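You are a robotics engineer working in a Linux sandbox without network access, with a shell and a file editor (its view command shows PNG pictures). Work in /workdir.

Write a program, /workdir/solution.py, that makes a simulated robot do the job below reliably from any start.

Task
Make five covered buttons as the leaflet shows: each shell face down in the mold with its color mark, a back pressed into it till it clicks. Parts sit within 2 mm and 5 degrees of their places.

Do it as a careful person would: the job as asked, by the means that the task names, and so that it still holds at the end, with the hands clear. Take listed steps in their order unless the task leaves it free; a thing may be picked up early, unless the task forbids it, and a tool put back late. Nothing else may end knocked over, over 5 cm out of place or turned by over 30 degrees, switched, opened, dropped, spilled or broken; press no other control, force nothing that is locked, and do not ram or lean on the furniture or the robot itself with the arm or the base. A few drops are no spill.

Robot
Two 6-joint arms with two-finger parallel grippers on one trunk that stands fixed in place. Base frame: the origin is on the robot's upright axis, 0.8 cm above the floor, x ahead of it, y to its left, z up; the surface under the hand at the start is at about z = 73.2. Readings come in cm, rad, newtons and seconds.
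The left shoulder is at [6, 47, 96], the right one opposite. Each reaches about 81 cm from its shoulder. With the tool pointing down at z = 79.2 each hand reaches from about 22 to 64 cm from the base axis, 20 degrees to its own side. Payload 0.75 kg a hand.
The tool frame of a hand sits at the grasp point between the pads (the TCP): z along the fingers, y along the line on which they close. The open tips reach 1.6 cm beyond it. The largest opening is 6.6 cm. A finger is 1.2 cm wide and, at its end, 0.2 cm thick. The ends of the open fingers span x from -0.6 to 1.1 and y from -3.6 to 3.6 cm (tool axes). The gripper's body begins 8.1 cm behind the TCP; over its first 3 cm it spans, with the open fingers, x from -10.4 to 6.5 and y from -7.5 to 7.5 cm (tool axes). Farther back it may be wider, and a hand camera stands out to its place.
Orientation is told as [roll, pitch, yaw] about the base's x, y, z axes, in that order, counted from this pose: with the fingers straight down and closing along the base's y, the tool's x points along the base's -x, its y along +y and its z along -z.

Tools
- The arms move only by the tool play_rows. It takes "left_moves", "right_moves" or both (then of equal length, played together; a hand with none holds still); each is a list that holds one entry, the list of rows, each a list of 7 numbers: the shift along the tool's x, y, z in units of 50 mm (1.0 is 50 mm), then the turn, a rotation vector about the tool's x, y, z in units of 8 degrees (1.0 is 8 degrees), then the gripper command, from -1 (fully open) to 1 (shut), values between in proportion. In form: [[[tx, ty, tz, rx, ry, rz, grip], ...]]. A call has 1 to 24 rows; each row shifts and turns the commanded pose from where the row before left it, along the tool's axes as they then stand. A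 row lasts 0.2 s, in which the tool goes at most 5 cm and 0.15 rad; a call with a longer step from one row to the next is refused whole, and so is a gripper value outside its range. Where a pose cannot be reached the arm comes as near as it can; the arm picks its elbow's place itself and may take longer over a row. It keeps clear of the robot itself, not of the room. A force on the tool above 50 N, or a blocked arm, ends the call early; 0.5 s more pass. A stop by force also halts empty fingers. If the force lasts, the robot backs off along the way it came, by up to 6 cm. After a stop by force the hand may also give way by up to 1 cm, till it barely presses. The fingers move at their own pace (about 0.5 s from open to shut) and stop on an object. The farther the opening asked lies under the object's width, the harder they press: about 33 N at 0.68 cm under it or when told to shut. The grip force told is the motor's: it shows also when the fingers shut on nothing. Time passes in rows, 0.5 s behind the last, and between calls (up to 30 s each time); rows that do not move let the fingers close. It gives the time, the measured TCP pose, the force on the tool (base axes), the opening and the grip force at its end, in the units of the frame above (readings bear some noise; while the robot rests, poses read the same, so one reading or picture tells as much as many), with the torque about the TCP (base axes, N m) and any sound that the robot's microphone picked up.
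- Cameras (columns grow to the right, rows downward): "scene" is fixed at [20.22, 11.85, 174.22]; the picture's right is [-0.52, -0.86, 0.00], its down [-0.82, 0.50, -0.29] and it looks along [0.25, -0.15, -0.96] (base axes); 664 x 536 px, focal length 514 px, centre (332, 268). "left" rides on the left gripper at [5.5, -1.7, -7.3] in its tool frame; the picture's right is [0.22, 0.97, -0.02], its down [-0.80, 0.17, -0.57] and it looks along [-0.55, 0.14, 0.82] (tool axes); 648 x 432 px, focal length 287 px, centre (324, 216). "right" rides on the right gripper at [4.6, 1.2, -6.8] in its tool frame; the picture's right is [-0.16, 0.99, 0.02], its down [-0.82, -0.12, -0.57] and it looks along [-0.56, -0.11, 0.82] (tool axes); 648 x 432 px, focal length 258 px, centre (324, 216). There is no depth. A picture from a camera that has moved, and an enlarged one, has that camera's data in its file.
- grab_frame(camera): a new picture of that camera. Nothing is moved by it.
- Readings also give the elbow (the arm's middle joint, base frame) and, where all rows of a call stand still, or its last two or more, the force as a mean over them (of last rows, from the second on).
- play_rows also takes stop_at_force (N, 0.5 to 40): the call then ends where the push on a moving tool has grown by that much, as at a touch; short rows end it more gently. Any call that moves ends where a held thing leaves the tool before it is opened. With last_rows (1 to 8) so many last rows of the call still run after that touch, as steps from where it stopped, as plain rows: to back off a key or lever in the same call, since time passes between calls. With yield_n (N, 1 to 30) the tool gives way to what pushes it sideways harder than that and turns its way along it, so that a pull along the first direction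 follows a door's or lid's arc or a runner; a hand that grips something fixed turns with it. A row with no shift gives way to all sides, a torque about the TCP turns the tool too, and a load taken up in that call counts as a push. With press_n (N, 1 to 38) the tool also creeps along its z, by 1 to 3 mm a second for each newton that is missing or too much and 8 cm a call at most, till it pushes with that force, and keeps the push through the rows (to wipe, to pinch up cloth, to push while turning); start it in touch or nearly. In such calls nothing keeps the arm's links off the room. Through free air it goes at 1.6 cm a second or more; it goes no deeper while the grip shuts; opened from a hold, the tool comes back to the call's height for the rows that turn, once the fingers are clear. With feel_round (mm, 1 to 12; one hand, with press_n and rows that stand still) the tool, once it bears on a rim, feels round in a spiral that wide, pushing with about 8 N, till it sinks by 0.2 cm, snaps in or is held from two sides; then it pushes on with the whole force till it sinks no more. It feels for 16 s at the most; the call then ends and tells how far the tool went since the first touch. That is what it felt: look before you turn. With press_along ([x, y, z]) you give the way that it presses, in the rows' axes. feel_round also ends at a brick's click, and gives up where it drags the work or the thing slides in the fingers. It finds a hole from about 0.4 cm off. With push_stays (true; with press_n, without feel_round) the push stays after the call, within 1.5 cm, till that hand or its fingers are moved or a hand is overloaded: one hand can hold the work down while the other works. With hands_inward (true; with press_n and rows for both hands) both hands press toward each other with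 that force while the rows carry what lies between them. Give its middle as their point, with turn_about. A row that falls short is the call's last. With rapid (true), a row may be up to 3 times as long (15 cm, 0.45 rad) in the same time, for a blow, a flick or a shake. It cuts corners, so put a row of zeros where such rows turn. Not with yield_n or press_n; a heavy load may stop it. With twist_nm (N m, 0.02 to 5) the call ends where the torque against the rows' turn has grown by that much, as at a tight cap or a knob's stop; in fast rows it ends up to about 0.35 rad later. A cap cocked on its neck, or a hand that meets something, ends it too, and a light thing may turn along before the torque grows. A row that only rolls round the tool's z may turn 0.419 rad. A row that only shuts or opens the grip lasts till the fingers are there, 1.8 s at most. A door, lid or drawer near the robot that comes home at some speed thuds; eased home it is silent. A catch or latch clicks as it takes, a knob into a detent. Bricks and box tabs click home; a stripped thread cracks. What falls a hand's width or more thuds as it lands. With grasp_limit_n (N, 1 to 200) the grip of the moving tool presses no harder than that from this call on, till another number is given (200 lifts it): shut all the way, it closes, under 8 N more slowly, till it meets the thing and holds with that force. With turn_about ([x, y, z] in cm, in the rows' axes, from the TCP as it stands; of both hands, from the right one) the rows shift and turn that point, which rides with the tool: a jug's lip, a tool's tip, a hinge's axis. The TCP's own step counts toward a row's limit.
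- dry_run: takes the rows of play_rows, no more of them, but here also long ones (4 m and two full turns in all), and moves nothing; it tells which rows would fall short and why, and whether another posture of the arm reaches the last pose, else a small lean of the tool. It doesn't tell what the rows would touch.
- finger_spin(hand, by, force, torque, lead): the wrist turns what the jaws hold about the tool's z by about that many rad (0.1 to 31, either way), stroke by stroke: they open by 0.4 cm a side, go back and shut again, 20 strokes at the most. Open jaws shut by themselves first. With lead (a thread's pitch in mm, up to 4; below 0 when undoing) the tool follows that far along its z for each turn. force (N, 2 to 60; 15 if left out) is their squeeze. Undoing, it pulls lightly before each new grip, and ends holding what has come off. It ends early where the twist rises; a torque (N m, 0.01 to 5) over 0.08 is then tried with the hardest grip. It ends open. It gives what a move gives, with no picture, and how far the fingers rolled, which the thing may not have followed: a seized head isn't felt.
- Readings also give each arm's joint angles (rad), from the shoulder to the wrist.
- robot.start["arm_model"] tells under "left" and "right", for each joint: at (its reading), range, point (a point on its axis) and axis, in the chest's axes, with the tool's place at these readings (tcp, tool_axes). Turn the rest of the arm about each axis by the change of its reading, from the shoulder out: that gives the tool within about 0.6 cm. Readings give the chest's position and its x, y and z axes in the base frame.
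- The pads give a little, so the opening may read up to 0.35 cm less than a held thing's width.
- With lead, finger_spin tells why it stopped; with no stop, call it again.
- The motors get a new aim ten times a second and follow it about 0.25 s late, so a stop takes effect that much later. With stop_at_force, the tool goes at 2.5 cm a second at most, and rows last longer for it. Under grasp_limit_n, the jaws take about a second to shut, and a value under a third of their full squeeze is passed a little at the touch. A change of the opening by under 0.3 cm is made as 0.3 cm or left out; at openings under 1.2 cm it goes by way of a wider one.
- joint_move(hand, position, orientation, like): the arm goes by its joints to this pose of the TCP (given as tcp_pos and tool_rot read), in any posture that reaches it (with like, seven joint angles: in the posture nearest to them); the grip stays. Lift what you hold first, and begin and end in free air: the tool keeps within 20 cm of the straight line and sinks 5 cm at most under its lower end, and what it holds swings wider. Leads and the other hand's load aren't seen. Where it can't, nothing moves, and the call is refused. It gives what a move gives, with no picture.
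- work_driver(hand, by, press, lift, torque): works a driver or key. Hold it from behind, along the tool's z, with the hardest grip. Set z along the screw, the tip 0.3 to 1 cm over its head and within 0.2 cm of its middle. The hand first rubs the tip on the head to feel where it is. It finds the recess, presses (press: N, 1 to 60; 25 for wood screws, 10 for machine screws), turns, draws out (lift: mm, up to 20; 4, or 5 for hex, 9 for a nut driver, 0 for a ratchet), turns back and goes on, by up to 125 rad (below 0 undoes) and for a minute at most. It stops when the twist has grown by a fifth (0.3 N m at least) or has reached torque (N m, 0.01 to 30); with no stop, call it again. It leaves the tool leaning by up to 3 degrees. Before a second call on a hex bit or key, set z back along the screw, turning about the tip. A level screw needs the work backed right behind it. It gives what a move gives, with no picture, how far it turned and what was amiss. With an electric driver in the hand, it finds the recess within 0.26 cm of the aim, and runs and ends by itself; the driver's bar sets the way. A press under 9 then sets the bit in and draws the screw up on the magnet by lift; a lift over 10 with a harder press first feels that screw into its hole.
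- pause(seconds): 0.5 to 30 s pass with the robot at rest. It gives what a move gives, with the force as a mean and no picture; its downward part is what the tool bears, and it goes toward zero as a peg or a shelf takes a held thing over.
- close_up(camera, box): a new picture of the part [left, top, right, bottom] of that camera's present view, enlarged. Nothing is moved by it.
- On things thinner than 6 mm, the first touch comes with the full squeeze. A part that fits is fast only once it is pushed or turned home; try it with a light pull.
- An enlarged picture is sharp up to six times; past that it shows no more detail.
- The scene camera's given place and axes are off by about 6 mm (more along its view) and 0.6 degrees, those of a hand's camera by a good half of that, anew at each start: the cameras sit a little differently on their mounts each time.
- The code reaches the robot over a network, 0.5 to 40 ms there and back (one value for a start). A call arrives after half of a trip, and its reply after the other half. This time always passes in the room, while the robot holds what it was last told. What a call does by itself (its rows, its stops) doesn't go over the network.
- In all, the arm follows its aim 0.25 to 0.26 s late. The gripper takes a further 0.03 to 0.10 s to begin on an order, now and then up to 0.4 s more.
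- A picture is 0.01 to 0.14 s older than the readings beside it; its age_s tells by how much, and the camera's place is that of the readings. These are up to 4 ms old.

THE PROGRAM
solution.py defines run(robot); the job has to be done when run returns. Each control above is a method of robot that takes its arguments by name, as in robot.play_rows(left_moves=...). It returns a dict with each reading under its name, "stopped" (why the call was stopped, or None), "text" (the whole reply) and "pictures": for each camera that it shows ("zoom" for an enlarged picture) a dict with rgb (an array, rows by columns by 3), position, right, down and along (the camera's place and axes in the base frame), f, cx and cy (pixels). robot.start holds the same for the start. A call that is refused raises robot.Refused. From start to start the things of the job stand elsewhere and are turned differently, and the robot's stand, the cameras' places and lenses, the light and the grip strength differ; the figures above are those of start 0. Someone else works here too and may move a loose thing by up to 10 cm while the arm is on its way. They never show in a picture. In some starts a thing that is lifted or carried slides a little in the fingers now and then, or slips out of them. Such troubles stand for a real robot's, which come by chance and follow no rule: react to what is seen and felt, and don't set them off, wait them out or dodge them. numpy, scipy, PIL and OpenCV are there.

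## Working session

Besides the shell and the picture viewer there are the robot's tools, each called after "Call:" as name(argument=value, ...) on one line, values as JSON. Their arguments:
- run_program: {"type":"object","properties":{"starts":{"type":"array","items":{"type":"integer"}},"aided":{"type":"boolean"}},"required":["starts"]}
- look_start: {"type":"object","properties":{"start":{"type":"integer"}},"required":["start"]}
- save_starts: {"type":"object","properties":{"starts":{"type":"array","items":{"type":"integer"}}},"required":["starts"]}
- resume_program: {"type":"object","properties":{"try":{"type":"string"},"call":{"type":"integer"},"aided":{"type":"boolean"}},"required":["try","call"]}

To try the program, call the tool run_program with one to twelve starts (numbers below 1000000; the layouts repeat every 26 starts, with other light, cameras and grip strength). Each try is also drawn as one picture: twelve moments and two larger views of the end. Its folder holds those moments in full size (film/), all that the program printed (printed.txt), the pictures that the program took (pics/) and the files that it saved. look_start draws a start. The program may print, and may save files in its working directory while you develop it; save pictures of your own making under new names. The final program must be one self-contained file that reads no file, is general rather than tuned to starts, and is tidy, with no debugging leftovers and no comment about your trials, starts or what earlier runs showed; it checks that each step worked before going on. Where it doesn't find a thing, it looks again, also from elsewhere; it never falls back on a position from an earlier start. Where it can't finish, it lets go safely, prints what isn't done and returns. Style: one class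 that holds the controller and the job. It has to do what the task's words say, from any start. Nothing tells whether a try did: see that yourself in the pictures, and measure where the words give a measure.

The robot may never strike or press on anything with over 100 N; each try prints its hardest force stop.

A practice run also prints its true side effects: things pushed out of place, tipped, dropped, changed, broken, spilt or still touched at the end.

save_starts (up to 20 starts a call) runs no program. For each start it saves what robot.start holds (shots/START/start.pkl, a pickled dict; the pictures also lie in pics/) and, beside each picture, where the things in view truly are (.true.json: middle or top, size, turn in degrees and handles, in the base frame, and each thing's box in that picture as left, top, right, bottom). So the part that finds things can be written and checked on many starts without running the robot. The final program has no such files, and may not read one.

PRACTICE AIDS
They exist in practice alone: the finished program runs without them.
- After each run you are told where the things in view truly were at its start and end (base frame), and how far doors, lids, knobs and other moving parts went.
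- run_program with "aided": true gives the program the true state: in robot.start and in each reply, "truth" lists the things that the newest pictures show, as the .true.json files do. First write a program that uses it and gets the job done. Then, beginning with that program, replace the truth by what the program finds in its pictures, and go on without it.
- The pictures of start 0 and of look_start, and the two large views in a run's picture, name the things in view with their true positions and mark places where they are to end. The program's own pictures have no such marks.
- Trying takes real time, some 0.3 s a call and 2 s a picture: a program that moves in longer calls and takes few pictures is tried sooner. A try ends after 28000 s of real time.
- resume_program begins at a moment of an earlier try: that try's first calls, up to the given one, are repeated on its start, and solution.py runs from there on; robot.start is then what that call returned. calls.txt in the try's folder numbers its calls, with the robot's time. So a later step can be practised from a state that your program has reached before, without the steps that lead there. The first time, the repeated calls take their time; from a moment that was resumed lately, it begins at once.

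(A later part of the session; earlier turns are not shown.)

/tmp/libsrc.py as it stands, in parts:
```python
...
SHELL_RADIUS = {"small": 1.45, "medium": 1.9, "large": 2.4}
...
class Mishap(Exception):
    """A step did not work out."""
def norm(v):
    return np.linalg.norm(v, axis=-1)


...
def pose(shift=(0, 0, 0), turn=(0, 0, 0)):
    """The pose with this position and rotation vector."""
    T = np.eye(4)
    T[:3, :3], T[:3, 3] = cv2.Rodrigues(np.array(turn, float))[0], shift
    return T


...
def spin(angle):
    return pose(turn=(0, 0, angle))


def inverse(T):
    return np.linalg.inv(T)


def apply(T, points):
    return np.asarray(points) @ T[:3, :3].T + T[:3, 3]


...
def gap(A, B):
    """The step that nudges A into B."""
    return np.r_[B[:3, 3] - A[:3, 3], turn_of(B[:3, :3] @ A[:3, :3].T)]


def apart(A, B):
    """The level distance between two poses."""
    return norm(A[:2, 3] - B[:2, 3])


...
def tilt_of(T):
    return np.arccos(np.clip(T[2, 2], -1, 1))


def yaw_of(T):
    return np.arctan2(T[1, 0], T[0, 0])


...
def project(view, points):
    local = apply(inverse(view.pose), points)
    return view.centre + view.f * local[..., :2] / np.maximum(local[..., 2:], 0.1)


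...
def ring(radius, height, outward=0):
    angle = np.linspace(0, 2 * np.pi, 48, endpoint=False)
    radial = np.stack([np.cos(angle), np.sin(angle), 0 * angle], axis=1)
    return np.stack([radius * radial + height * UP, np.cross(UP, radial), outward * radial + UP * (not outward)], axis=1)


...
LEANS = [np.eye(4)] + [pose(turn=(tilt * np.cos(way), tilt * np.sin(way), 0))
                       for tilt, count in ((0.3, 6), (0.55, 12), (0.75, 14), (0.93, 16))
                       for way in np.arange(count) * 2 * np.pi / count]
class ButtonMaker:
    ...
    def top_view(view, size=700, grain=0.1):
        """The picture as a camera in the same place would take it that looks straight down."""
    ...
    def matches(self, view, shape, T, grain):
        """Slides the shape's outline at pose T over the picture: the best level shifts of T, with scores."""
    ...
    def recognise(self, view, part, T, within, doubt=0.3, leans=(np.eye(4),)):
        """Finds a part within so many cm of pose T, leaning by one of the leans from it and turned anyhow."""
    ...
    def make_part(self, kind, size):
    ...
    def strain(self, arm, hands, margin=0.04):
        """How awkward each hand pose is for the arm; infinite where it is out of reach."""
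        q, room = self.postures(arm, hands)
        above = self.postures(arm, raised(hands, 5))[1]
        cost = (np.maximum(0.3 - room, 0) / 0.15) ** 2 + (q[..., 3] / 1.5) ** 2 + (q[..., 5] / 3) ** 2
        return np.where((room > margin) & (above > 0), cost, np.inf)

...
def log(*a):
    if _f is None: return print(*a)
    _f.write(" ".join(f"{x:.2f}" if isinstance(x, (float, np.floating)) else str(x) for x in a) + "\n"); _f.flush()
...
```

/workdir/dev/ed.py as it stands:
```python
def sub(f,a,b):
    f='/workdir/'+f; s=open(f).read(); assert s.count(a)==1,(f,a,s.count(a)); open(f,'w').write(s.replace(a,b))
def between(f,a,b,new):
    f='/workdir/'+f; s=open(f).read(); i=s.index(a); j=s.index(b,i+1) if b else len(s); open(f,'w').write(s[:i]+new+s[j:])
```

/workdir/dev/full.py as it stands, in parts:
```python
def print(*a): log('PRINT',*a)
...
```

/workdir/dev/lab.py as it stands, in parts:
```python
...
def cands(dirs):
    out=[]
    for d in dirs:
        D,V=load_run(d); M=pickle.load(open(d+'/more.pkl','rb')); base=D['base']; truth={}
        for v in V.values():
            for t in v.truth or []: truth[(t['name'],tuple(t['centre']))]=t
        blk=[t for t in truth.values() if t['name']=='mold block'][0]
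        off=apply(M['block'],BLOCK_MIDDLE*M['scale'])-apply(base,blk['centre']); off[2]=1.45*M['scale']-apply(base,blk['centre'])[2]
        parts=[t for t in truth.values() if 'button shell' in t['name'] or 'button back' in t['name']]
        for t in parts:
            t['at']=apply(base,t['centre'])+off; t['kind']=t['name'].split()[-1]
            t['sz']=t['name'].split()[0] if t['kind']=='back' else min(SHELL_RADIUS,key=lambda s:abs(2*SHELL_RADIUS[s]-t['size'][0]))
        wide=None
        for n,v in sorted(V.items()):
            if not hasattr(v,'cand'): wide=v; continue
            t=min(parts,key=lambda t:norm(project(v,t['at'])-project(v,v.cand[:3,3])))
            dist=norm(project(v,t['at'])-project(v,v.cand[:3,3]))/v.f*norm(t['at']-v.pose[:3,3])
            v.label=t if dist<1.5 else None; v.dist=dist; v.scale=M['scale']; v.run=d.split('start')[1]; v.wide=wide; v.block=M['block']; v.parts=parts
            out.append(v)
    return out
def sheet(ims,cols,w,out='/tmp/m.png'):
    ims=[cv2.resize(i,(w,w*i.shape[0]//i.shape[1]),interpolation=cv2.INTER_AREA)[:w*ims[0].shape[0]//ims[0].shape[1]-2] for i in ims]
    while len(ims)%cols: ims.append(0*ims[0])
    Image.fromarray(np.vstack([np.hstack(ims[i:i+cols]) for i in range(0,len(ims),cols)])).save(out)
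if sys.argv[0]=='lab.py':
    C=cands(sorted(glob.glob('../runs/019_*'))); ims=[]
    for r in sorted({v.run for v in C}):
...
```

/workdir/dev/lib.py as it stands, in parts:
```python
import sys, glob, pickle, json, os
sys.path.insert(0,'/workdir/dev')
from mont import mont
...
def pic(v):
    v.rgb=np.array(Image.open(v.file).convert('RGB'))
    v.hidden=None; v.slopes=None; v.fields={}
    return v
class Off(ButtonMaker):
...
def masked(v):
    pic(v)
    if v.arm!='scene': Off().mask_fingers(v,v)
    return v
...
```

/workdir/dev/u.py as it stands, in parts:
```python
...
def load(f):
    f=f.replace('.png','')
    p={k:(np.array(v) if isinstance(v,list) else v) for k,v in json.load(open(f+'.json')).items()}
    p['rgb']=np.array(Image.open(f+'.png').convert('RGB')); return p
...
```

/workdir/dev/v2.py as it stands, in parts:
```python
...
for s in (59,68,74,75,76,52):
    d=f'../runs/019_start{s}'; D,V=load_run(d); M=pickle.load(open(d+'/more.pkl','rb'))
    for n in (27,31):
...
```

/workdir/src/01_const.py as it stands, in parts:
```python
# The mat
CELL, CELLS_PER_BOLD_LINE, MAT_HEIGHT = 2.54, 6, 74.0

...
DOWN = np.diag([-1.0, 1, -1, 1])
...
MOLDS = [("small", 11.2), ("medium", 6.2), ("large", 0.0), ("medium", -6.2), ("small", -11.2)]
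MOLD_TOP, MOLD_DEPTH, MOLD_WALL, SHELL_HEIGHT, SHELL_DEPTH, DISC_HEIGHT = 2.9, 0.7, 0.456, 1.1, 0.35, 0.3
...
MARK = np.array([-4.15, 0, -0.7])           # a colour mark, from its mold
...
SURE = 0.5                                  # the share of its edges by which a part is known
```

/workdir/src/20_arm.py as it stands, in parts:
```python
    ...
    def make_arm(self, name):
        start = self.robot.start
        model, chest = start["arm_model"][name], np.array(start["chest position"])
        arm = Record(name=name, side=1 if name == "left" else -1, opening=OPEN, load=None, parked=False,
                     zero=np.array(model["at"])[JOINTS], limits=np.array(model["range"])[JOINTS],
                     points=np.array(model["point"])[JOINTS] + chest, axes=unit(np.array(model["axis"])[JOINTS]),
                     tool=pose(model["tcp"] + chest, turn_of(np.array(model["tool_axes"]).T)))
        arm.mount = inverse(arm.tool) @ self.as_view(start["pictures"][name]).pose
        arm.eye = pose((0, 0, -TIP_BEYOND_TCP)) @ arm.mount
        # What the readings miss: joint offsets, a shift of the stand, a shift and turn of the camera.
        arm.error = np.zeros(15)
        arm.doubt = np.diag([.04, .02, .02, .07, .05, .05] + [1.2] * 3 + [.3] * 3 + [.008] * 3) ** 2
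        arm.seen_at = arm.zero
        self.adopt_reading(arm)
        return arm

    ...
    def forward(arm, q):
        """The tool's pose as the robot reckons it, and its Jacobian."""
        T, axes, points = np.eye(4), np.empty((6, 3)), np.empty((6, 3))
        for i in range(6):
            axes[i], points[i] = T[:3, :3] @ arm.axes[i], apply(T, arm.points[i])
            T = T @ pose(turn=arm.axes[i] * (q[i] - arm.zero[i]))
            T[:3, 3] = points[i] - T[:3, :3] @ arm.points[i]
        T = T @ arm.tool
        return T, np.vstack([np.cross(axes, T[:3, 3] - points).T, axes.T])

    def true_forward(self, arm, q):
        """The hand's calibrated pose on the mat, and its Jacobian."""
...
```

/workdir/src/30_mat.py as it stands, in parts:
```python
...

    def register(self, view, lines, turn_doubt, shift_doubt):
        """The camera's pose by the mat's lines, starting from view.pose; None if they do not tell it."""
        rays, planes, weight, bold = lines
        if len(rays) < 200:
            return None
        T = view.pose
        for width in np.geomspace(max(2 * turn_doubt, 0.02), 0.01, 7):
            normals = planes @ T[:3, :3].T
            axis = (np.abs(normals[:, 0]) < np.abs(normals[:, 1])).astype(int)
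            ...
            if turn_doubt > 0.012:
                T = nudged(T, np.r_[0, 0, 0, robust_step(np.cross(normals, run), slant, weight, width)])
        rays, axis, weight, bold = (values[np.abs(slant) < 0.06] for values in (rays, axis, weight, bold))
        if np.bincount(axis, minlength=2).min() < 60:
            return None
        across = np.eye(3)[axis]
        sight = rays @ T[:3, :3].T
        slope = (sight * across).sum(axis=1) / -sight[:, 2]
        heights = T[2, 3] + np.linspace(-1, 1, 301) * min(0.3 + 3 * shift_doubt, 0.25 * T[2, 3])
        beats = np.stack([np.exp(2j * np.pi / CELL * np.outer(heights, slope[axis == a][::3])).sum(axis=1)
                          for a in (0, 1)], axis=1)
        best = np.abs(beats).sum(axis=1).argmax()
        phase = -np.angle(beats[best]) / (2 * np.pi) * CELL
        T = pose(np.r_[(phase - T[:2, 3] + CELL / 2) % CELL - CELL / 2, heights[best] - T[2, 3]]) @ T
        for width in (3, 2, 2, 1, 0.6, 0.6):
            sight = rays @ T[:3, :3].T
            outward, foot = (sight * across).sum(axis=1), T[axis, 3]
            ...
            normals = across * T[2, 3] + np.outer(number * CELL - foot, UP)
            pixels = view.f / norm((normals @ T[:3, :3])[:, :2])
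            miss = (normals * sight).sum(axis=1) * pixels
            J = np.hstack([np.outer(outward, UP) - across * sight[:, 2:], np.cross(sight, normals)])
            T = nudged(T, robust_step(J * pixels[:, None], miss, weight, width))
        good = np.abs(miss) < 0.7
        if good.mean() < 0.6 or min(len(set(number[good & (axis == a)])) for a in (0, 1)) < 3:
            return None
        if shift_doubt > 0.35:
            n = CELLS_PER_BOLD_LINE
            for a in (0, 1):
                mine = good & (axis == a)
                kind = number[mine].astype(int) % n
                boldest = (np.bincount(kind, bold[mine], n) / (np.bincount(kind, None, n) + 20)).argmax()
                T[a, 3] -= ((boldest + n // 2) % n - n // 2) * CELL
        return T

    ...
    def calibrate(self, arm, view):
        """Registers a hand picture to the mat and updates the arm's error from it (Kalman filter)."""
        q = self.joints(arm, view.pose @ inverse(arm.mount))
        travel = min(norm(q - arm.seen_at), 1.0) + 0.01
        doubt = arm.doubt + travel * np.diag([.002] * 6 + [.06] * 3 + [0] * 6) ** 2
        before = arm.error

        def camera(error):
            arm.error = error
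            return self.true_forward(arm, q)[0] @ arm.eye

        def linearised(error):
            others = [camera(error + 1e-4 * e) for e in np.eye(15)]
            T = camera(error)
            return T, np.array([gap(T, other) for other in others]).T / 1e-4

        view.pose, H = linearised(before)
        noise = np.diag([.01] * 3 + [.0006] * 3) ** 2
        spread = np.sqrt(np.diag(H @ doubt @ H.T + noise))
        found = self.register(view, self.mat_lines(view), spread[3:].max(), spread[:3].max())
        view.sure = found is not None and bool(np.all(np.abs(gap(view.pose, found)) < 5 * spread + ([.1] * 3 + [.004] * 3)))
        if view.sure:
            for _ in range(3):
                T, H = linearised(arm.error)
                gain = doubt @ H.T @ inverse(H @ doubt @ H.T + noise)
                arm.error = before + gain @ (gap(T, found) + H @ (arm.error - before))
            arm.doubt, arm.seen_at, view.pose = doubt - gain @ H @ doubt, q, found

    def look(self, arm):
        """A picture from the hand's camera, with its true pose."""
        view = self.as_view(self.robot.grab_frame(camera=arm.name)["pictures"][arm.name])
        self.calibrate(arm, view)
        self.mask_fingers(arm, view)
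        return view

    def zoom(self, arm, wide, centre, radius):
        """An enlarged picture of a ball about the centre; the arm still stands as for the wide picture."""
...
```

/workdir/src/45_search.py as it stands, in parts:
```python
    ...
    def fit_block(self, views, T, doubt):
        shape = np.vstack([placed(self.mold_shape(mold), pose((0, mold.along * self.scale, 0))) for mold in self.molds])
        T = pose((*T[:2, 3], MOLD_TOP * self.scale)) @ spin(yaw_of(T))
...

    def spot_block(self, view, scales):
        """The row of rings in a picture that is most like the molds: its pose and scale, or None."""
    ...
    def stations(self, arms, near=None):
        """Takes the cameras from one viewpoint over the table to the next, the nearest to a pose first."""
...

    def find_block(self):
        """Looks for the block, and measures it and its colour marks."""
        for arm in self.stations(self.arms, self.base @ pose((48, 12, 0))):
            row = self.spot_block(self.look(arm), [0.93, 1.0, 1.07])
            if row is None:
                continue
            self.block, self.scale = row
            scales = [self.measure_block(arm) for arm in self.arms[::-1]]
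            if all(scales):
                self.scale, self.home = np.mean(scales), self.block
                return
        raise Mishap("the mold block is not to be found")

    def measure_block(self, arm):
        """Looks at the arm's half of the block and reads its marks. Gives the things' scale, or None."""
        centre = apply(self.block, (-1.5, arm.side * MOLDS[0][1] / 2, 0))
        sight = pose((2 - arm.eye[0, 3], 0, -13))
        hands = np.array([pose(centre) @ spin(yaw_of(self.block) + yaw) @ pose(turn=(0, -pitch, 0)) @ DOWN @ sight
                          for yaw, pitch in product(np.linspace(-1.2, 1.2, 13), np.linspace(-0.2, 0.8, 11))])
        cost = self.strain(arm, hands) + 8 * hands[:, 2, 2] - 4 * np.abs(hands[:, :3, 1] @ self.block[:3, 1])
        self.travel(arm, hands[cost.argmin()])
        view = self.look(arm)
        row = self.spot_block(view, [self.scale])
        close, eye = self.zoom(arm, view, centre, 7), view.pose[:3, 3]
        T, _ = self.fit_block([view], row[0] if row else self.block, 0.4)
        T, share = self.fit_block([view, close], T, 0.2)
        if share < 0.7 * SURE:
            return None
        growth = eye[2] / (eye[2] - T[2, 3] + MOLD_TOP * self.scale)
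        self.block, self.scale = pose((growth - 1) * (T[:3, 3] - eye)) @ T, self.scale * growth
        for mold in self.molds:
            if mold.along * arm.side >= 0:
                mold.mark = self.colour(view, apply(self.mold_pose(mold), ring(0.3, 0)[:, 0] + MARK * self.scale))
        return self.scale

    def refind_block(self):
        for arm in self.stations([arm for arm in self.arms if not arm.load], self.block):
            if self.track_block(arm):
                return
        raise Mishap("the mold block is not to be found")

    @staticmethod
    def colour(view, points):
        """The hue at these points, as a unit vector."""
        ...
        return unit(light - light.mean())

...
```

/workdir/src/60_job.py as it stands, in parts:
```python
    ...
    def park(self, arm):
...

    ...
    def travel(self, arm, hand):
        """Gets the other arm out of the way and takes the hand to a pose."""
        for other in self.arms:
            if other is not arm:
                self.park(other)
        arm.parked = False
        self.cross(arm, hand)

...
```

View /tmp/m.png

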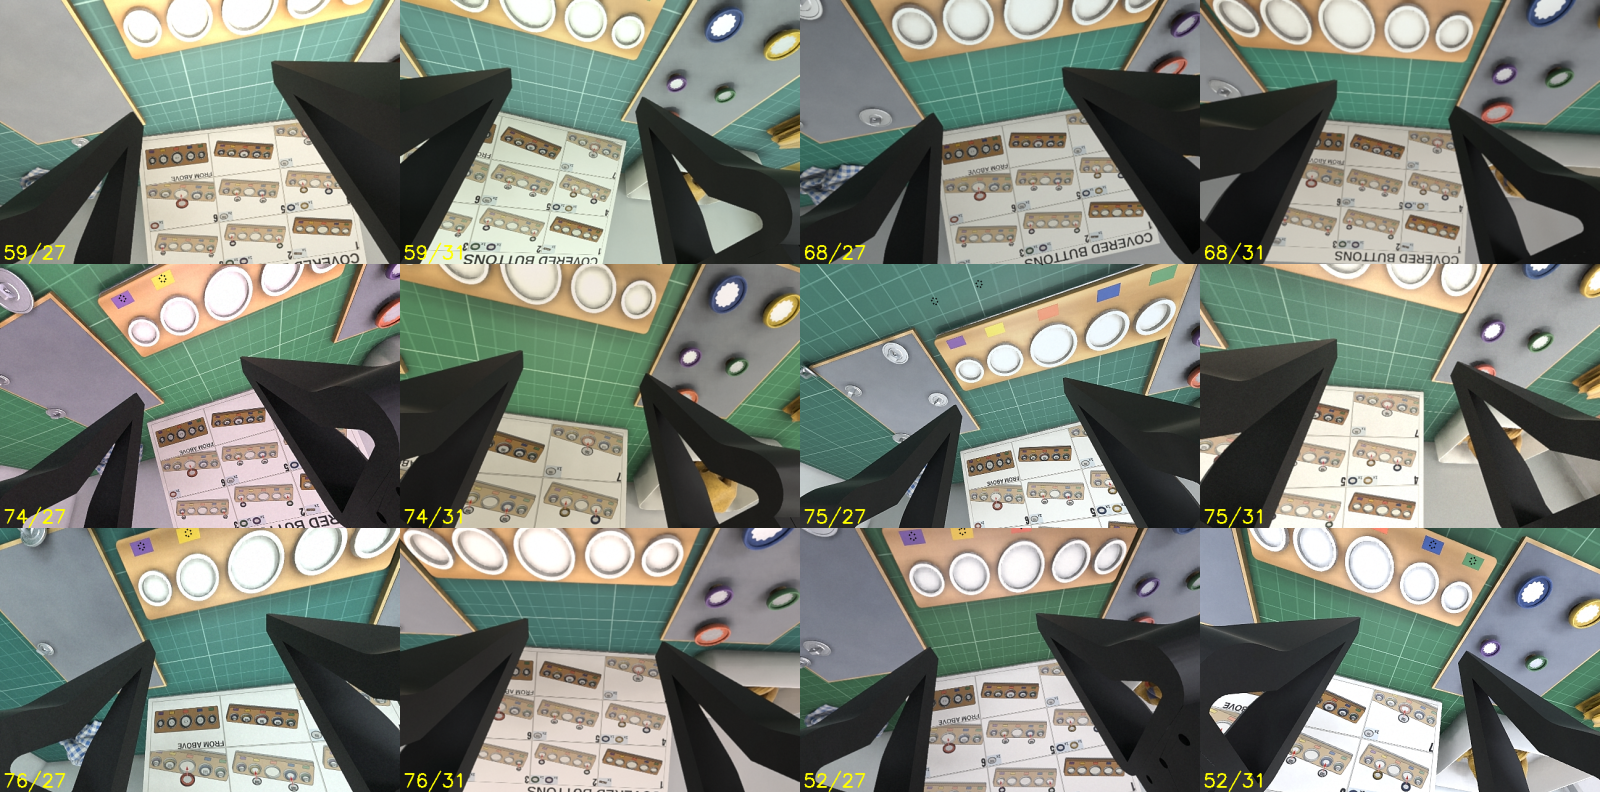

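```bash
cd /workdir/dev && cat > /tmp/e.py <<'E'
import sys; sys.path.insert(0,'/workdir/dev')
from ed import *
sub('src/01_const.py','CELL, CELLS_PER_BOLD_LINE, MAT_HEIGHT = 2.54, 6, 74.0','CELL, MAT_HEIGHT = 2.54, 74.0')
between('src/30_mat.py','        if shift_doubt > 0.35:','        return T\n\n    def find_mat','')
sub('src/20_arm.py','+ [1.2] * 3 +','+ [3, 3, 1.2] +')
sub('src/30_mat.py','turn_doubt, shift_doubt):','turn_doubt, height_doubt):')
sub('src/30_mat.py','3 * shift_doubt','3 * height_doubt')
sub('src/30_mat.py','spread[:3].max())','spread[2])')
between('src/45_search.py','    def find_block','    def refind_block','''    def find_block(self):
        """Looks for the block and measures it with both cameras, which also makes the arms count the
        mat's cells alike."""
        for arm in self.stations(self.arms, self.base @ pose((48, 12, 0))):
            row = self.spot_block(self.look(arm), [0.93, 1.0, 1.07])
            if row is None:
                continue
            self.block, self.scale = row
            other = self.other(arm)
            theirs, own = self.measure_block(other), self.measure_block(arm)
            if theirs and own and apart(own[0], self.block) < 1:
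                other.error[6:8] += CELL * np.round(gap(theirs[0], own[0])[:2] / CELL)
                self.block, self.home, self.scale = own[0], own[0], (own[1] + theirs[1]) / 2
                return
        raise Mishap("the mold block is not to be found")

    def measure_block(self, arm):
        """Looks at the arm's half of the block and reads its marks. Gives its pose and scale, or None."""
        middle = (-1.5, arm.side * MOLDS[0][1] / 2, 0)
        self.face(arm, apply(self.block, middle), 19)
        view = self.look(arm)
        row = self.spot_block(view, [self.scale])
        T, _ = self.fit_block([view], row[0] if row else self.block, 0.4)
        T, share = self.fit_block([view, self.zoom(arm, view, apply(T, middle), 7)], T, 0.2)
        if share < 0.8 * SURE:
            return None
        for mold in self.molds:
            if mold.along * arm.side >= 0:
                mold.mark = self.colour(view, apply(T, ring(0.3, 0)[:, 0] + (MARK + (0, mold.along, 0)) * self.scale))
        eye = view.pose[:3, 3]
        growth = eye[2] / (eye[2] - T[2, 3] + MOLD_TOP * self.scale)
        return pose((growth - 1) * (T[:3, 3] - eye)) @ T, self.scale * growth

    def face(self, arm, point, distance):
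        """Takes the hand's camera to where it has a point in plain view, from as high as it can."""
        sight = DOWN @ pose(-apply(arm.eye, np.array([0, -0.25, 1]) * distance))
        hands = np.array([pose(point) @ spin(yaw_of(self.block) + yaw) @ pose(turn=(0, -pitch, 0)) @ sight
                          for yaw, pitch in product(np.linspace(-1.2, 1.2, 13), np.linspace(-0.2, 0.7, 10))])
        cost = self.strain(arm, hands) + 8 * hands[:, 2, 2] - 4 * np.abs(hands[:, :3, 1] @ self.block[:3, 1])
        self.travel(arm, hands[cost.argmin()])

''')
between('src/60_job.py','        for other in self.arms:\n            if other is not arm:','        arm.parked = False','        self.park(self.other(arm))\n')
sub('src/20_arm.py','    @staticmethod\n    def forward','''    def other(self, arm):
        return self.arms[arm is self.arms[0]]

    @staticmethod
    def forward''')
E
python3 /tmp/e.py; python3 lab.py
```

```text
52 |mb19 sb . lb mb . . sb . . |lb mb19 mb . . . . . . . |sb mb . . . . . . . . |ss ss . ls . . . . . .
59 |lb mb41 . mb sb sb . . . . |lb sb mb41 . . . . . . . |mb . . . . . . . . . |ss ss ms ls ms . . . . .
68 |mb . lb . . . . . . sb |mb sb lb . . . . . . . |sb . lb . . . . . . . |ss ss ms ls ms . . . . .
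74 |sb . sb mb mb . . . . . |sb lb15 sb mb mb . . . . . |mb . . . . . . . . . |ss ss . ls ms . . . . .
75 |. . . . . . . . . . |. . . . . . . . . . |. . . . . . . . . . |ss ls ss . . . . . . .
76 |. . . . . lb . mb . mb41 |sb52 . . . . . . . . . |. . mb . . . . . . . |ss ss ls . . . . . . .
```

View /tmp/m.png

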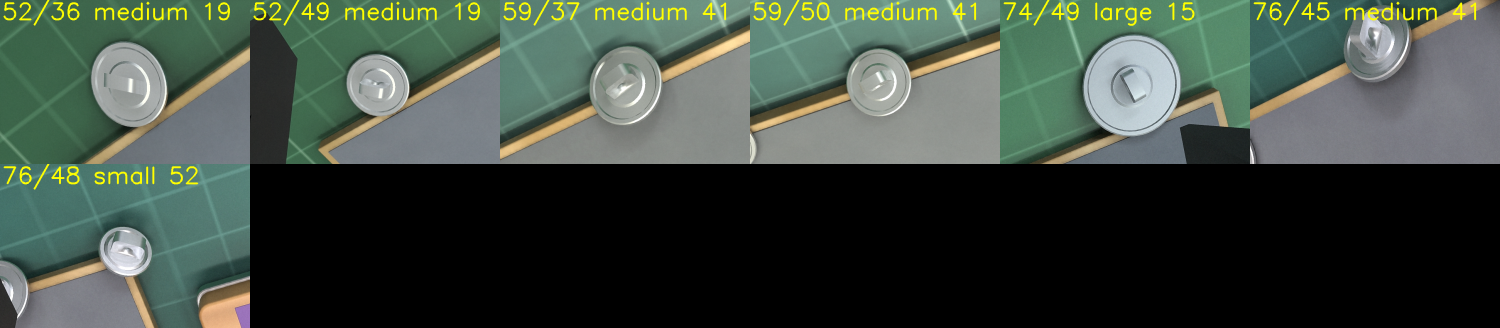

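```bash
cd /workdir/dev && python3 - <<'E'
s=open('lab.py').read()
s=s.replace("        wide=None\n","""        wide=None
        if d.endswith('019_start75'):
            for v in V.values():
                if v.arm=='right':
                    v.pose[0,3]-=2*CELL
                    if hasattr(v,'cand'): v.cand[0,3]-=2*CELL
""")
open('lab.py','w').write(s)
E
cat > v3.py <<'E'
from lab import *
C=cands([f'../runs/019_start{s}' for s in (76,68,75)]); ims=[]; W={}
for v in C: W.setdefault((v.run,v.wide.n),[]).append(v)
for k,vs in W.items():
    w=pic(vs[0].wide); im=w.rgb.copy()
    for i,v in enumerate(vs):
        p=tuple(project(w,v.cand[:3,3]).astype(int).tolist()); cv2.putText(im,str(i),p,0,.8,(0,255,0) if v.label else (255,0,0),2)
    ims.append(im)
sheet(ims,4,440)
E
python3 v3.py
```

```text
(no output)
```

View /tmp/m.png

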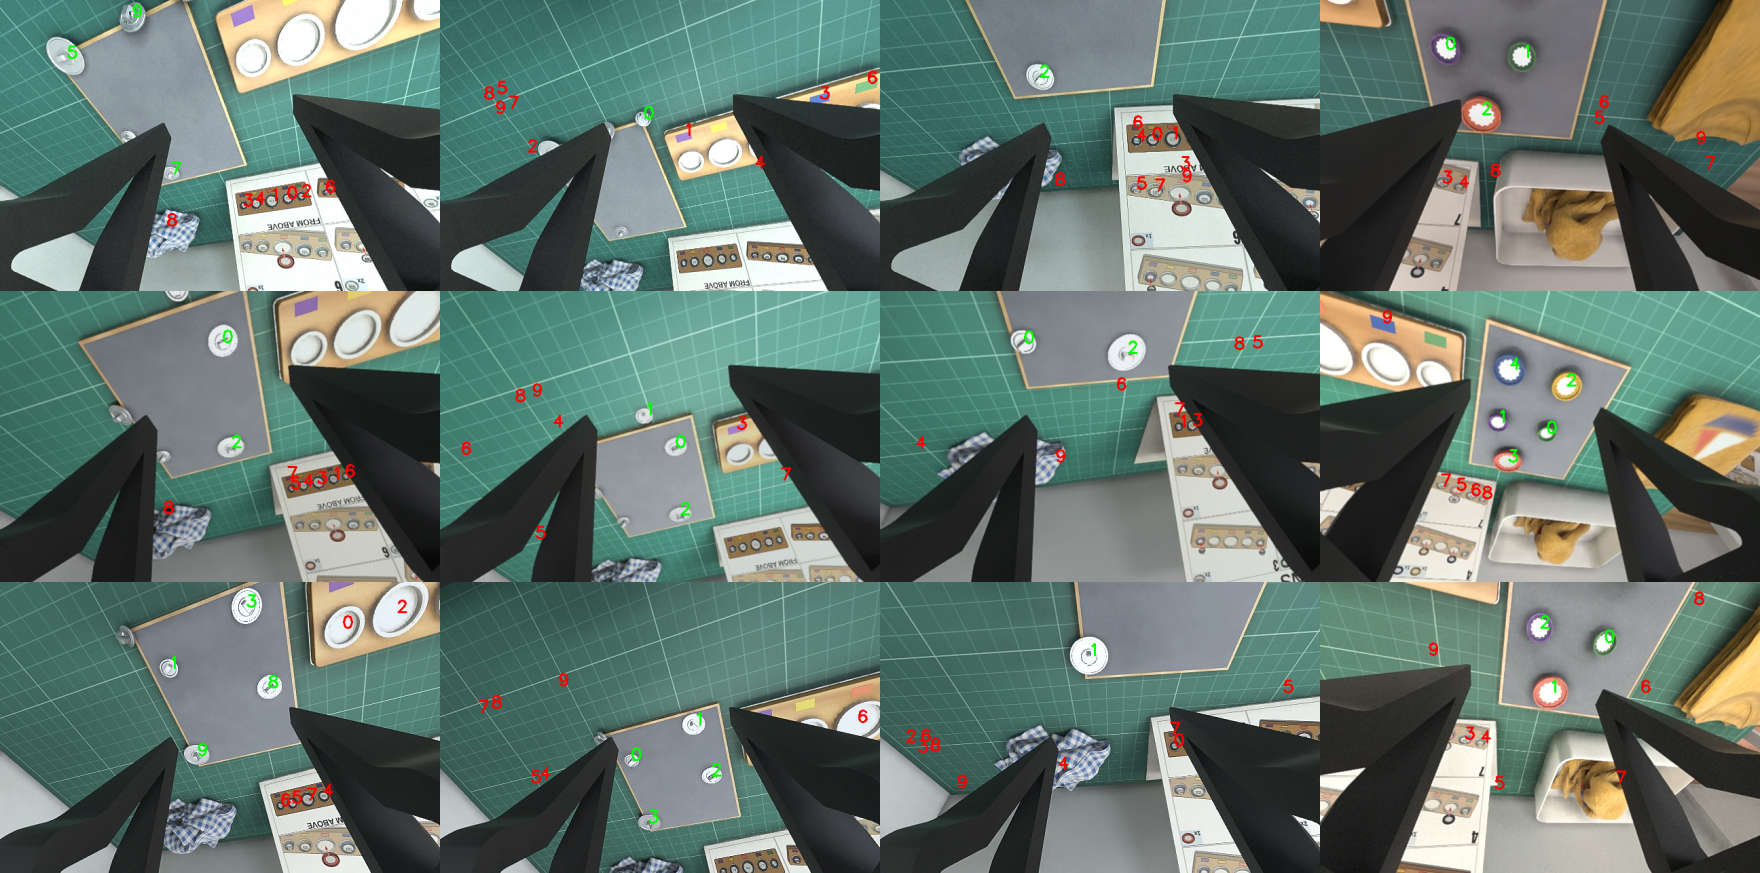

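```bash
cd /workdir/dev && cat > t5.py <<'E'
from lab import *
C=cands(sorted(glob.glob('../runs/019_*'))); ims=[]; W={}
for v in C: W.setdefault((v.run,v.wide.n),[]).append(v)
def blobs(b,view):
    top=b.top_view(view,350,0.2)
    seen=b.top_view(Record(**{**vars(view),'rgb':np.pad(1-view.hidden[1:-1,1:-1],1)}),350,0.2).rgb
    light=np.log(top.rgb.astype(np.float32)+15)
    odd=np.abs(light-np.log(cv2.medianBlur(top.rgb,45).astype(np.float32)+15)).max(axis=2)
    odd=np.minimum(cv2.blur(odd,(2,2))/.3,1)*seen
    solid=cv2.morphologyEx(odd,cv2.MORPH_OPEN,cv2.getStructuringElement(cv2.MORPH_ELLIPSE,(7,7)))
    score=cv2.GaussianBlur(solid,(0,0),4)-cv2.GaussianBlur(solid,(0,0),20)/(cv2.GaussianBlur(seen.astype(np.float32),(0,0),20)+.01)
    return top,score,solid
for k,vs in W.items():
    w=masked(vs[0].wide); b=Off(vs[0].scale); top,score,solid=blobs(b,w); im=top.rgb.copy()
    t0=time.time(); big=b.top_view(w); G=[]
    kind='shell' if w.arm=='left' else 'back'
    for size in SHELL_RADIUS:
        part=b.make_part(kind,size); below=pose((*w.pose[:2,3],2.3 if kind=='shell' else 1))
        for lean in LEANS:
            if lean[1,2]<1e-6 and not 0<tilt_of(lean)<.4:
                G+=[(s*score[tuple(np.clip(project(top,T[:3,3])[::-1],0,349).astype(int))],T,s) for T,s in b.matches(big,part.rings,below@lean,.1)]
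    G.sort(key=lambda g:-g[0])
    peaks=np.argwhere((score==ndimage.maximum_filter(score,13))&(score>.1)); peaks=peaks[np.argsort(-score[tuple(peaks.T)])]
    def lab(p):
        t=min(vs[0].parts,key=lambda t:norm(project(top,t['at'])-p)); return t['sz'][0]+t['kind'][0]+('T' if t['tilt']>5 else '') if norm(project(top,t['at'])-p)<9 else '.'
    molds=[project(top,apply(vs[0].block,(0,a*b.scale,0))) for _,a in MOLDS]
    peaks=[p for p in peaks if min(norm(p[::-1]-m) for m in molds)>12]
    print(k,' '.join(lab(p[::-1])+f'{score[tuple(p)]*100:.0f}' for p in peaks[:14]))
    tried=[];o=[]
    for s,T,_ in G:
        p=project(top,T[:3,3])
        if all(norm(p-q)>10 for q in tried+molds) and len(tried)<10: tried.append(p); o.append(lab(p)+f'{s*100:.0f}')
    print('          ',' '.join(o))
    for i,p in enumerate(peaks[:14]): cv2.putText(im,str(i),tuple(p[::-1].tolist()),0,.5,(255,0,0),1)
    if k[0] in('68','75','76') and len(ims)<24 and w.arm=='right' and k[1]<50: ims+=[im,np.repeat((np.clip(solid,0,1)*255).astype(np.uint8)[...,None],3,2)]
sheet(ims,4,350)
E
python3 t5.py
```

```text
('52', 35) mbT68 .62 mb60 lb56 sb49 .49 .47 .46 .46 .44 .43 .43 .43 .40
           mbT45 mb33 lb33 sb30 .27 .25 .22 sb18 .17 .17
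('52', 47) lb66 mbT64 .64 .50 .45 .44 .44 mb33 sb31 sb20 .17
           lb40 mbT38 .18 .17 .16 .14 mb14 .14 sb12 .11
('52', 59) mb69 .62 .58 sb57 .49 .49 .48 .47 .42 .42 .41 .41 .39 .39
           mb44 sb36 .26 .23 .22 .21 .21 .19 .19 .16
('52', 72) ss71 ss57 .56 .54 ls54 .52 .50 .45 .43 .43 .42 .42 .41 .40
           ss57 ss43 ls40 .22 .20 .17 .17 .16 .16 .15
('59', 35) lb72 mb62 .53 .49 .45 .45 .45 .44 .44 .42 sb38 .29 .27 .27
           lb50 mb37 .28 .26 .24 sb23 .21 .20 .18 .16
('59', 47) .59 .51 sb47 .42 .38 .25 .25 .23 .21 .17 sb15
           lb37 sb27 .19 .19 .18 .14 .13 .13 .13 .13
('59', 59) mb73 .52 .51 .51 .49 .47 .47 .42 .42 .38 .38 .29 .29 .29
           mb52 .26 .22 .21 .20 .19 .19 .16 .15 .15
('59', 72) ss69 ms69 ss66 ms60 .60 .53 .51 .48 .48 .46 .43 .42 .41 .38
           ms60 ss52 ms51 ls50 ss49 ls27 .24 .23 .21 .21
('68', 35) mbT70 lb66 .62 .61 mb60 .53 .46 .45 .44 .44 .42 .34 .34 .34
           mb42 lb39 mbT37 .25 .20 .19 .19 .19 .17 .15
('68', 47) sb65 .58 .57 lb52 .48 .47 .40 .38 .37 mb35 sb29 .29 .17 .13
           sb41 lb20 mb20 .16 .14 .14 .14 .12 .11 sb11
('68', 59) lb70 .61 sb55 .54 .54 .52 .50 .48 .46 .45 .44 .43 .40 .34
           lb47 sb37 .27 .25 .25 .25 .24 .23 .22 .21
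('68', 72) ss68 ms63 ss58 .54 .52 .52 ms52 .51 .48 .46 .45 .38 .37 .37
           ms56 ss55 ss46 ms43 ls32 .30 .26 .25 .23 .22
('74', 35) mb68 mb61 sb57 .56 sb50 .49 .47 .46 .45 .44 .42 .41 .39 .35
           mb39 mb36 sb36 sb35 .24 .24 .21 .20 .19 .18
('74', 47) lbT69 .68 sb63 mb63 .56 .53 .50 .48 .37 .36 sb35 mb34 .22 .17
           lbT47 sb40 mb32 .26 .19 sb18 .18 .17 mb16 .14
('74', 59) mb69 .55 .53 .50 .49 .47 .45 .44 .44 .41 .40 .39 .39 .32
           mb49 .26 .25 .20 .19 .19 .17 .16 .15 .13
('74', 72) ss67 ms62 .57 ss57 .53 ls53 .49 .48 .44 .43 .42 .39 ms38 .38
           ss55 ms50 ss45 ls42 ls23 .22 .21 .20 .19 .19
('75', 35) sbT63 mb63 mb61 lb61 lb61 sb57 .52 .46 .44 .43 .42 .39 .33 .33
           sb43 mb41 mb37 lb32 sbT22 .19 .19 .17 .17 .16
('75', 47) mb69 mb68 .63 lb62 .56 .48 sb46 sbT44 .42 .42 .29 .21 .20 .16
           mb43 mb37 lb31 sb30 .20 .19 .18 .15 .12 sbT9
('75', 59) lb69 .63 .51 .51 .50 .48 .48 .47 .47 .46 .45 .42 .39 .39
           lb46 .24 .22 .22 .21 .19 .18 .18 .18 .17
('75', 72) ss69 ss58 .54 .54 .53 .53 .52 .52 .51 .49 .47 .45 .43 .42
           ss56 ss42 ls42 .24 .22 .20 .18 .18 .18 .18
('76', 35) lb65 mb62 sb58 .50 .47 .45 .45 .43 .42 .41 .41 .36 mbT36 .34
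           lb40 mb31 .21 .19 .19 sb18 .18 mbT18 .17 .17
('76', 47) .63 .61 sbT56 .55 .53 .50 .49 .46 .44 .43 .43 .42 .40 .40
           sbT34 lb23 .19 .19 .17 .17 .16 .16 .16 .16
('76', 59) mb67 .60 .53 .53 .52 .48 .47 .44 .43 .42 .41 .38 .37 .36
           mb45 .32 .27 .26 .25 .23 .22 .21 .20 .18
('76', 72) ss69 .53 .52 ss52 .51 .50 .50 .49 .49 .44 .42 .39 .38 .37
           ss56 ss42 ls37 .23 .23 .22 .21 .21 .20 .20
```

View /tmp/m.png

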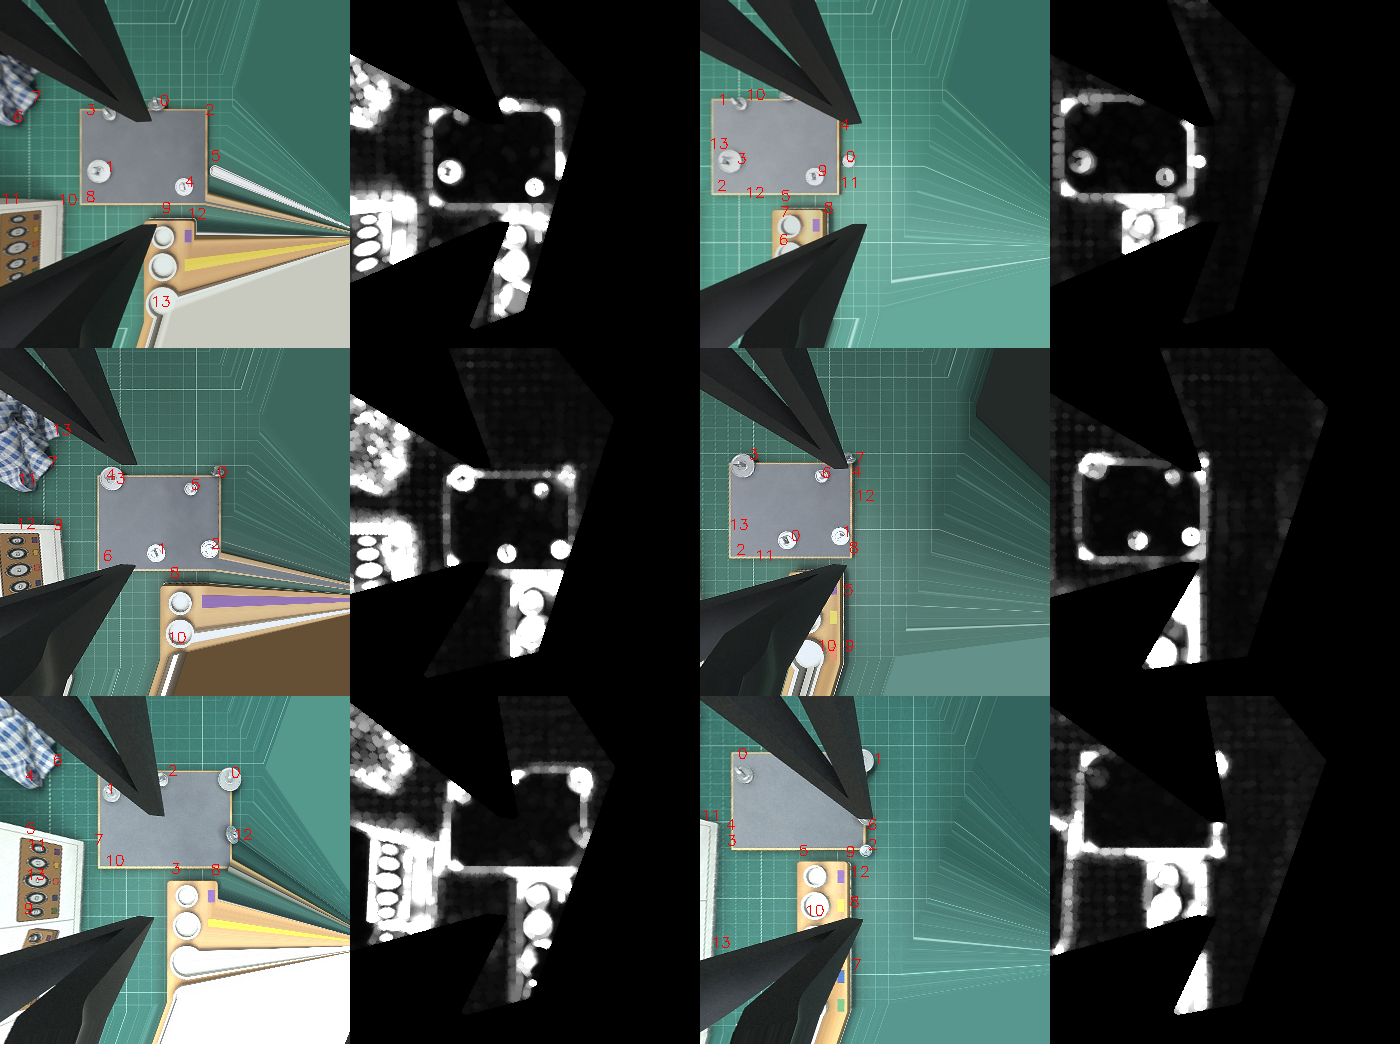

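```bash
cd /workdir/dev && cat > t6.py <<'E'
from lab import *
from multiprocessing import Pool
cv2.setNumThreads(1)
C=[v for v in cands(sorted(glob.glob('../runs/019_*'))) if v.arm=='right']
def busy(v,part,T):
    gx,gy=v.slopes; e=np.sqrt(norm(gx)**2+norm(gy)**2)
    c=project(v,T[:3,3]); r=part.radius*v.f/norm(T[:3,3]-v.pose[:3,3]); yy,xx=np.indices(e.shape); d=np.hypot(xx-c[0],yy-c[1])/r
    g=cv2.GaussianBlur(v.rgb.mean(axis=2).astype(np.float32),(0,0),1)+15
    ink=cv2.morphologyEx(g,cv2.MORPH_CLOSE,np.ones((7,7)))/g>1.3
    return (e[(d>1.2)&(d<2.5)]>2).mean(), ink[(d>1.2)&(d<3)].mean(), ink[d<1.2].mean()
def job(i):
    v=masked(C[i]); b=Off(v.scale); T=v.cand; eye=v.pose[:3,3]; trials=[]; t0=time.time()
    rel=apply(inverse(v.block),T[:3,3])
    if not v.label and (rel[0]<18 or i%2): return
    for size,height in product(SHELL_RADIUS,(.9,2.8)):
        part,level=b.make_part('back',size),pose(eye+(T[:3,3]-eye)*(height-eye[2])/(T[2,3]-eye[2]))
        score=max([s for lean in LEANS for place,s in b.matches(v,part.rings,level@lean,.07) if apart(place,level)<1.2]+[0]); trials.append((score,part,level))
    R=[(b.recognise(v,part,level,1.2,1.,LEANS),score,part) for score,part,level in sorted(trials,key=lambda t:-t[0])[:2]]
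    (P,sh),score,part=max(R,key=lambda r:r[0][1])
    if not v.label and sh<.4: return
    return f"{v.run}/{v.n} {v.label['sz'][0]+str(v.label['tilt']) if v.label else '--'} {part.size[0]} m{score:.2f} e{R[0][0][1]:.2f} {sh:.2f} z{P[2,3]:.1f} t{np.degrees(tilt_of(P)):.0f} d{norm(P[:3,3]-eye):.0f} {np.round(np.array(busy(v,part,P))*100) if sh else ''}"+(f" dy{(np.degrees(yaw_of(P))-v.label['yaw']-np.degrees(yaw_of(pickle.load(open(os.path.dirname(v.file)+'/../views.pkl','rb'))['base']))+90)%180-90:.0f}" if v.label else f' {rel[:2].round()}')
out=[job(i) for i in range(int(sys.argv[1]),len(C),2)]
for o in out:
    if o: print(o)
E
export OMP_NUM_THREADS=1 OPENBLAS_NUM_THREADS=1; time (python3 t6.py 0 > /tmp/a0 & python3 t6.py 1 > /tmp/a1; wait); cat /tmp/a0 /tmp/a1 | sort -k2,2 -k1,1 | paste - - | column -t -s$'\t'
```

```text
real	5m11.220s
user	6m44.683s
sys	0m0.884s
bash: column: command not found
```

```bash
cat /tmp/a0 /tmp/a1 | sort -k2,2 -k1,1 | tr -s ' ' | sed 's/\. / /g; s/\.\]/]/; s/ 0\./ ./g; s/m0\./m./; s/e0\./e./'
```

```text
52/38 -- s m.65 e.62 .62 z0.8 t41 d48 [17 3 8] [ 30 -21.]
59/44 -- s m.79 e.40 .43 z1.6 t44 d49 [39 7 7] [ 29 -12.]
68/40 -- s m.95 e.66 .66 z0.7 t42 d49 [29 5 10] [ 29 -12.]
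68/42 -- s m.63 e.46 .46 z0.8 t56 d51 [19 3 6] [29 -4.]
75/40 -- s m.75 e.60 .61 z3.3 t29 d42 [21 4 12] [ 31 -14.]
75/42 -- s m.74 e.55 .55 z0.5 t21 d47 [25 7 14] [ 32 -23.]
75/60 -- s m.73 e.56 .56 z0.6 t27 d38 [18 4 12] [ 31 -21.]
76/36 -- s m.94 e.66 .66 z2.7 t32 d40 [27 6 14] [ 28 -12.]
76/38 -- s m.84 e.58 .58 z0.9 t56 d43 [27 8 14] [30 -9.]
76/40 -- s m.91 e.69 .72 z1.4 t33 d42 [26 6 15] [ 27 -18.]
76/42 -- s m.67 e.49 .57 z0.7 t18 d44 [25 6 17] [28 -4.]
76/60 -- s m.91 e.59 .60 z1.7 t59 d32 [24 7 15] [ 28 -16.]
76/64 -- s m.87 e.55 .55 z0.8 t15 d33 [24 7 12] [ 28 -19.]
52/39 l0 l m.73 e.73 .73 z1.4 t0 d26 [18 0 6] dy-0
52/48 l0 l m.81 e.78 .78 z1.4 t0 d30 [14 0 3] dy-1
59/36 l0 l m.73 e.80 .80 z1.3 t0 d30 [18 0 1] dy0
59/48 l0 l m.57 e.68 .68 z1.4 t0 d36 [14 0 0] dy0
68/38 l0 l m.78 e.75 .75 z1.4 t0 d34 [5 0 2] dy-1
68/50 l0 l m.74 e.75 .75 z1.4 t0 d44 [9 0 2] dy-0
68/62 l0 l m.79 e.83 .83 z1.3 t0 d26 [6 0 4] dy0
75/45 l0 l m.75 e.78 .78 z1.4 t0 d34 [12 0 2] dy1
75/51 l0 l m.72 e.74 .75 z1.4 t0 d43 [15 0 2] dy1
75/61 l0 l m.77 e.89 .89 z1.4 t0 d24 [13 0 5] dy1
76/41 l0 l m.71 e.57 .57 z1.4 t0 d33 [19 0 0] dy-0
74/49 l15 l m.78 e.76 .77 z1.0 t16 d28 [14 0 5] dy-0
52/40 m0 m m.72 e.67 .67 z1.4 t0 d33 [4 0 3] dy-1
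52/50 m0 m m.75 e.42 .65 z1.5 t0 d41 [5 0 3] dy-1
52/61 m0 m m.88 e.79 .79 z1.4 t0 d25 [4 0 8] dy-0
59/39 m0 s m.81 e.35 .36 z3.1 t12 d37 [21 0 2] dy-45
59/60 m0 s m.95 e.35 .35 z2.7 t54 d28 [19 0 2] dy-69
68/36 m0 m m.83 e.72 .72 z1.4 t0 d26 [6 0 3] dy0
68/48 m0 m m.76 e.63 .63 z1.4 t0 d32 [5 0 2] dy-1
74/39 m0 m m.74 e.78 .78 z1.4 t0 d32 [9 0 3] dy-0
74/40 m0 m m.72 e.73 .73 z1.3 t0 d29 [10 0 4] dy-1
74/51 m0 s m.83 e.43 .43 z1.1 t53 d37 [20 0 3] dy8
74/52 m0 m m.67 e.74 .74 z1.5 t0 d41 [10 0 3] dy-0
74/60 m0 m m.89 e.77 .77 z1.3 t0 d25 [8 0 9] dy-0
75/39 m0 m m.89 e.80 .80 z1.4 t1 d26 [15 0 12] dy1
75/44 m0 m m.84 e.76 .77 z1.4 t0 d28 [3 0 7] dy-0
75/49 m0 m m.83 e.81 .81 z1.4 t0 d29 [12 0 7] dy1
75/50 m0 m m.78 e.73 .73 z1.4 t0 d35 [3 0 5] dy1
76/43 m0 m m.57 e.63 .63 z1.3 t0 d37 [10 0 2] dy-1
76/62 m0 m m.83 e.81 .81 z1.4 t0 d25 [7 0 4] dy-1
52/36 m19 m m.73 e.68 .68 z1.0 t20 d27 [18 0 1] dy0
52/49 m19 m m.76 e.62 .63 z1.0 t20 d32 [14 0 2] dy0
59/37 m41 m m.74 e.74 .74 z1.2 t41 d26 [14 0 1] dy1
59/50 m41 m m.74 e.69 .69 z1.2 t41 d33 [16 0 1] dy0
76/45 m41 m m.54 e.82 .82 z1.4 t41 d27 [15 0 0] dy-1
52/37 s0 s m.80 e.78 .78 z1.5 t0 d30 [12 0 2] dy0
52/43 s0 s m.68 e.74 .74 z1.4 t0 d35 [14 0 2] dy1
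52/60 s0 s m.85 e.83 .83 z1.5 t0 d26 [15 0 2] dy-0
59/40 s0 s m.85 e.52 .52 z0.4 t16 d26 [28 0 0] dy0
59/41 s0 s m.68 e.70 .70 z1.3 t0 d31 [3 0 3] dy-1
59/49 s0 s m.75 e.70 .70 z0.5 t1 d31 [26 1 1] dy0
68/45 s0 s m.42 e.47 .47 z1.3 t50 d25 [36 0 0] dy-87
68/49 s0 s m.81 e.71 .71 z0.4 t0 d30 [21 0 0] dy0
68/60 s0 s m.80 e.72 .72 z1.4 t0 d25 [14 0 0] dy0
74/36 s0 s m.83 e.70 .72 z1.5 t1 d26 [10 0 2] dy1
74/38 s0 s m.76 e.76 .76 z1.4 t0 d26 [22 0 0] dy0
74/48 s0 s m.78 e.75 .76 z1.5 t0 d29 [19 0 2] dy0
74/50 s0 s m.75 e.75 .75 z1.4 t1 d31 [6 0 3] dy1
75/37 s0 s m.88 e.75 .75 z1.4 t0 d27 [6 0 2] dy1
75/48 s0 s m.78 e.81 .81 z1.4 t0 d33 [5 0 4] dy1
76/48 s52 s m.69 e.73 .73 z1.2 t52 d28 [13 0 0] dy-0
```

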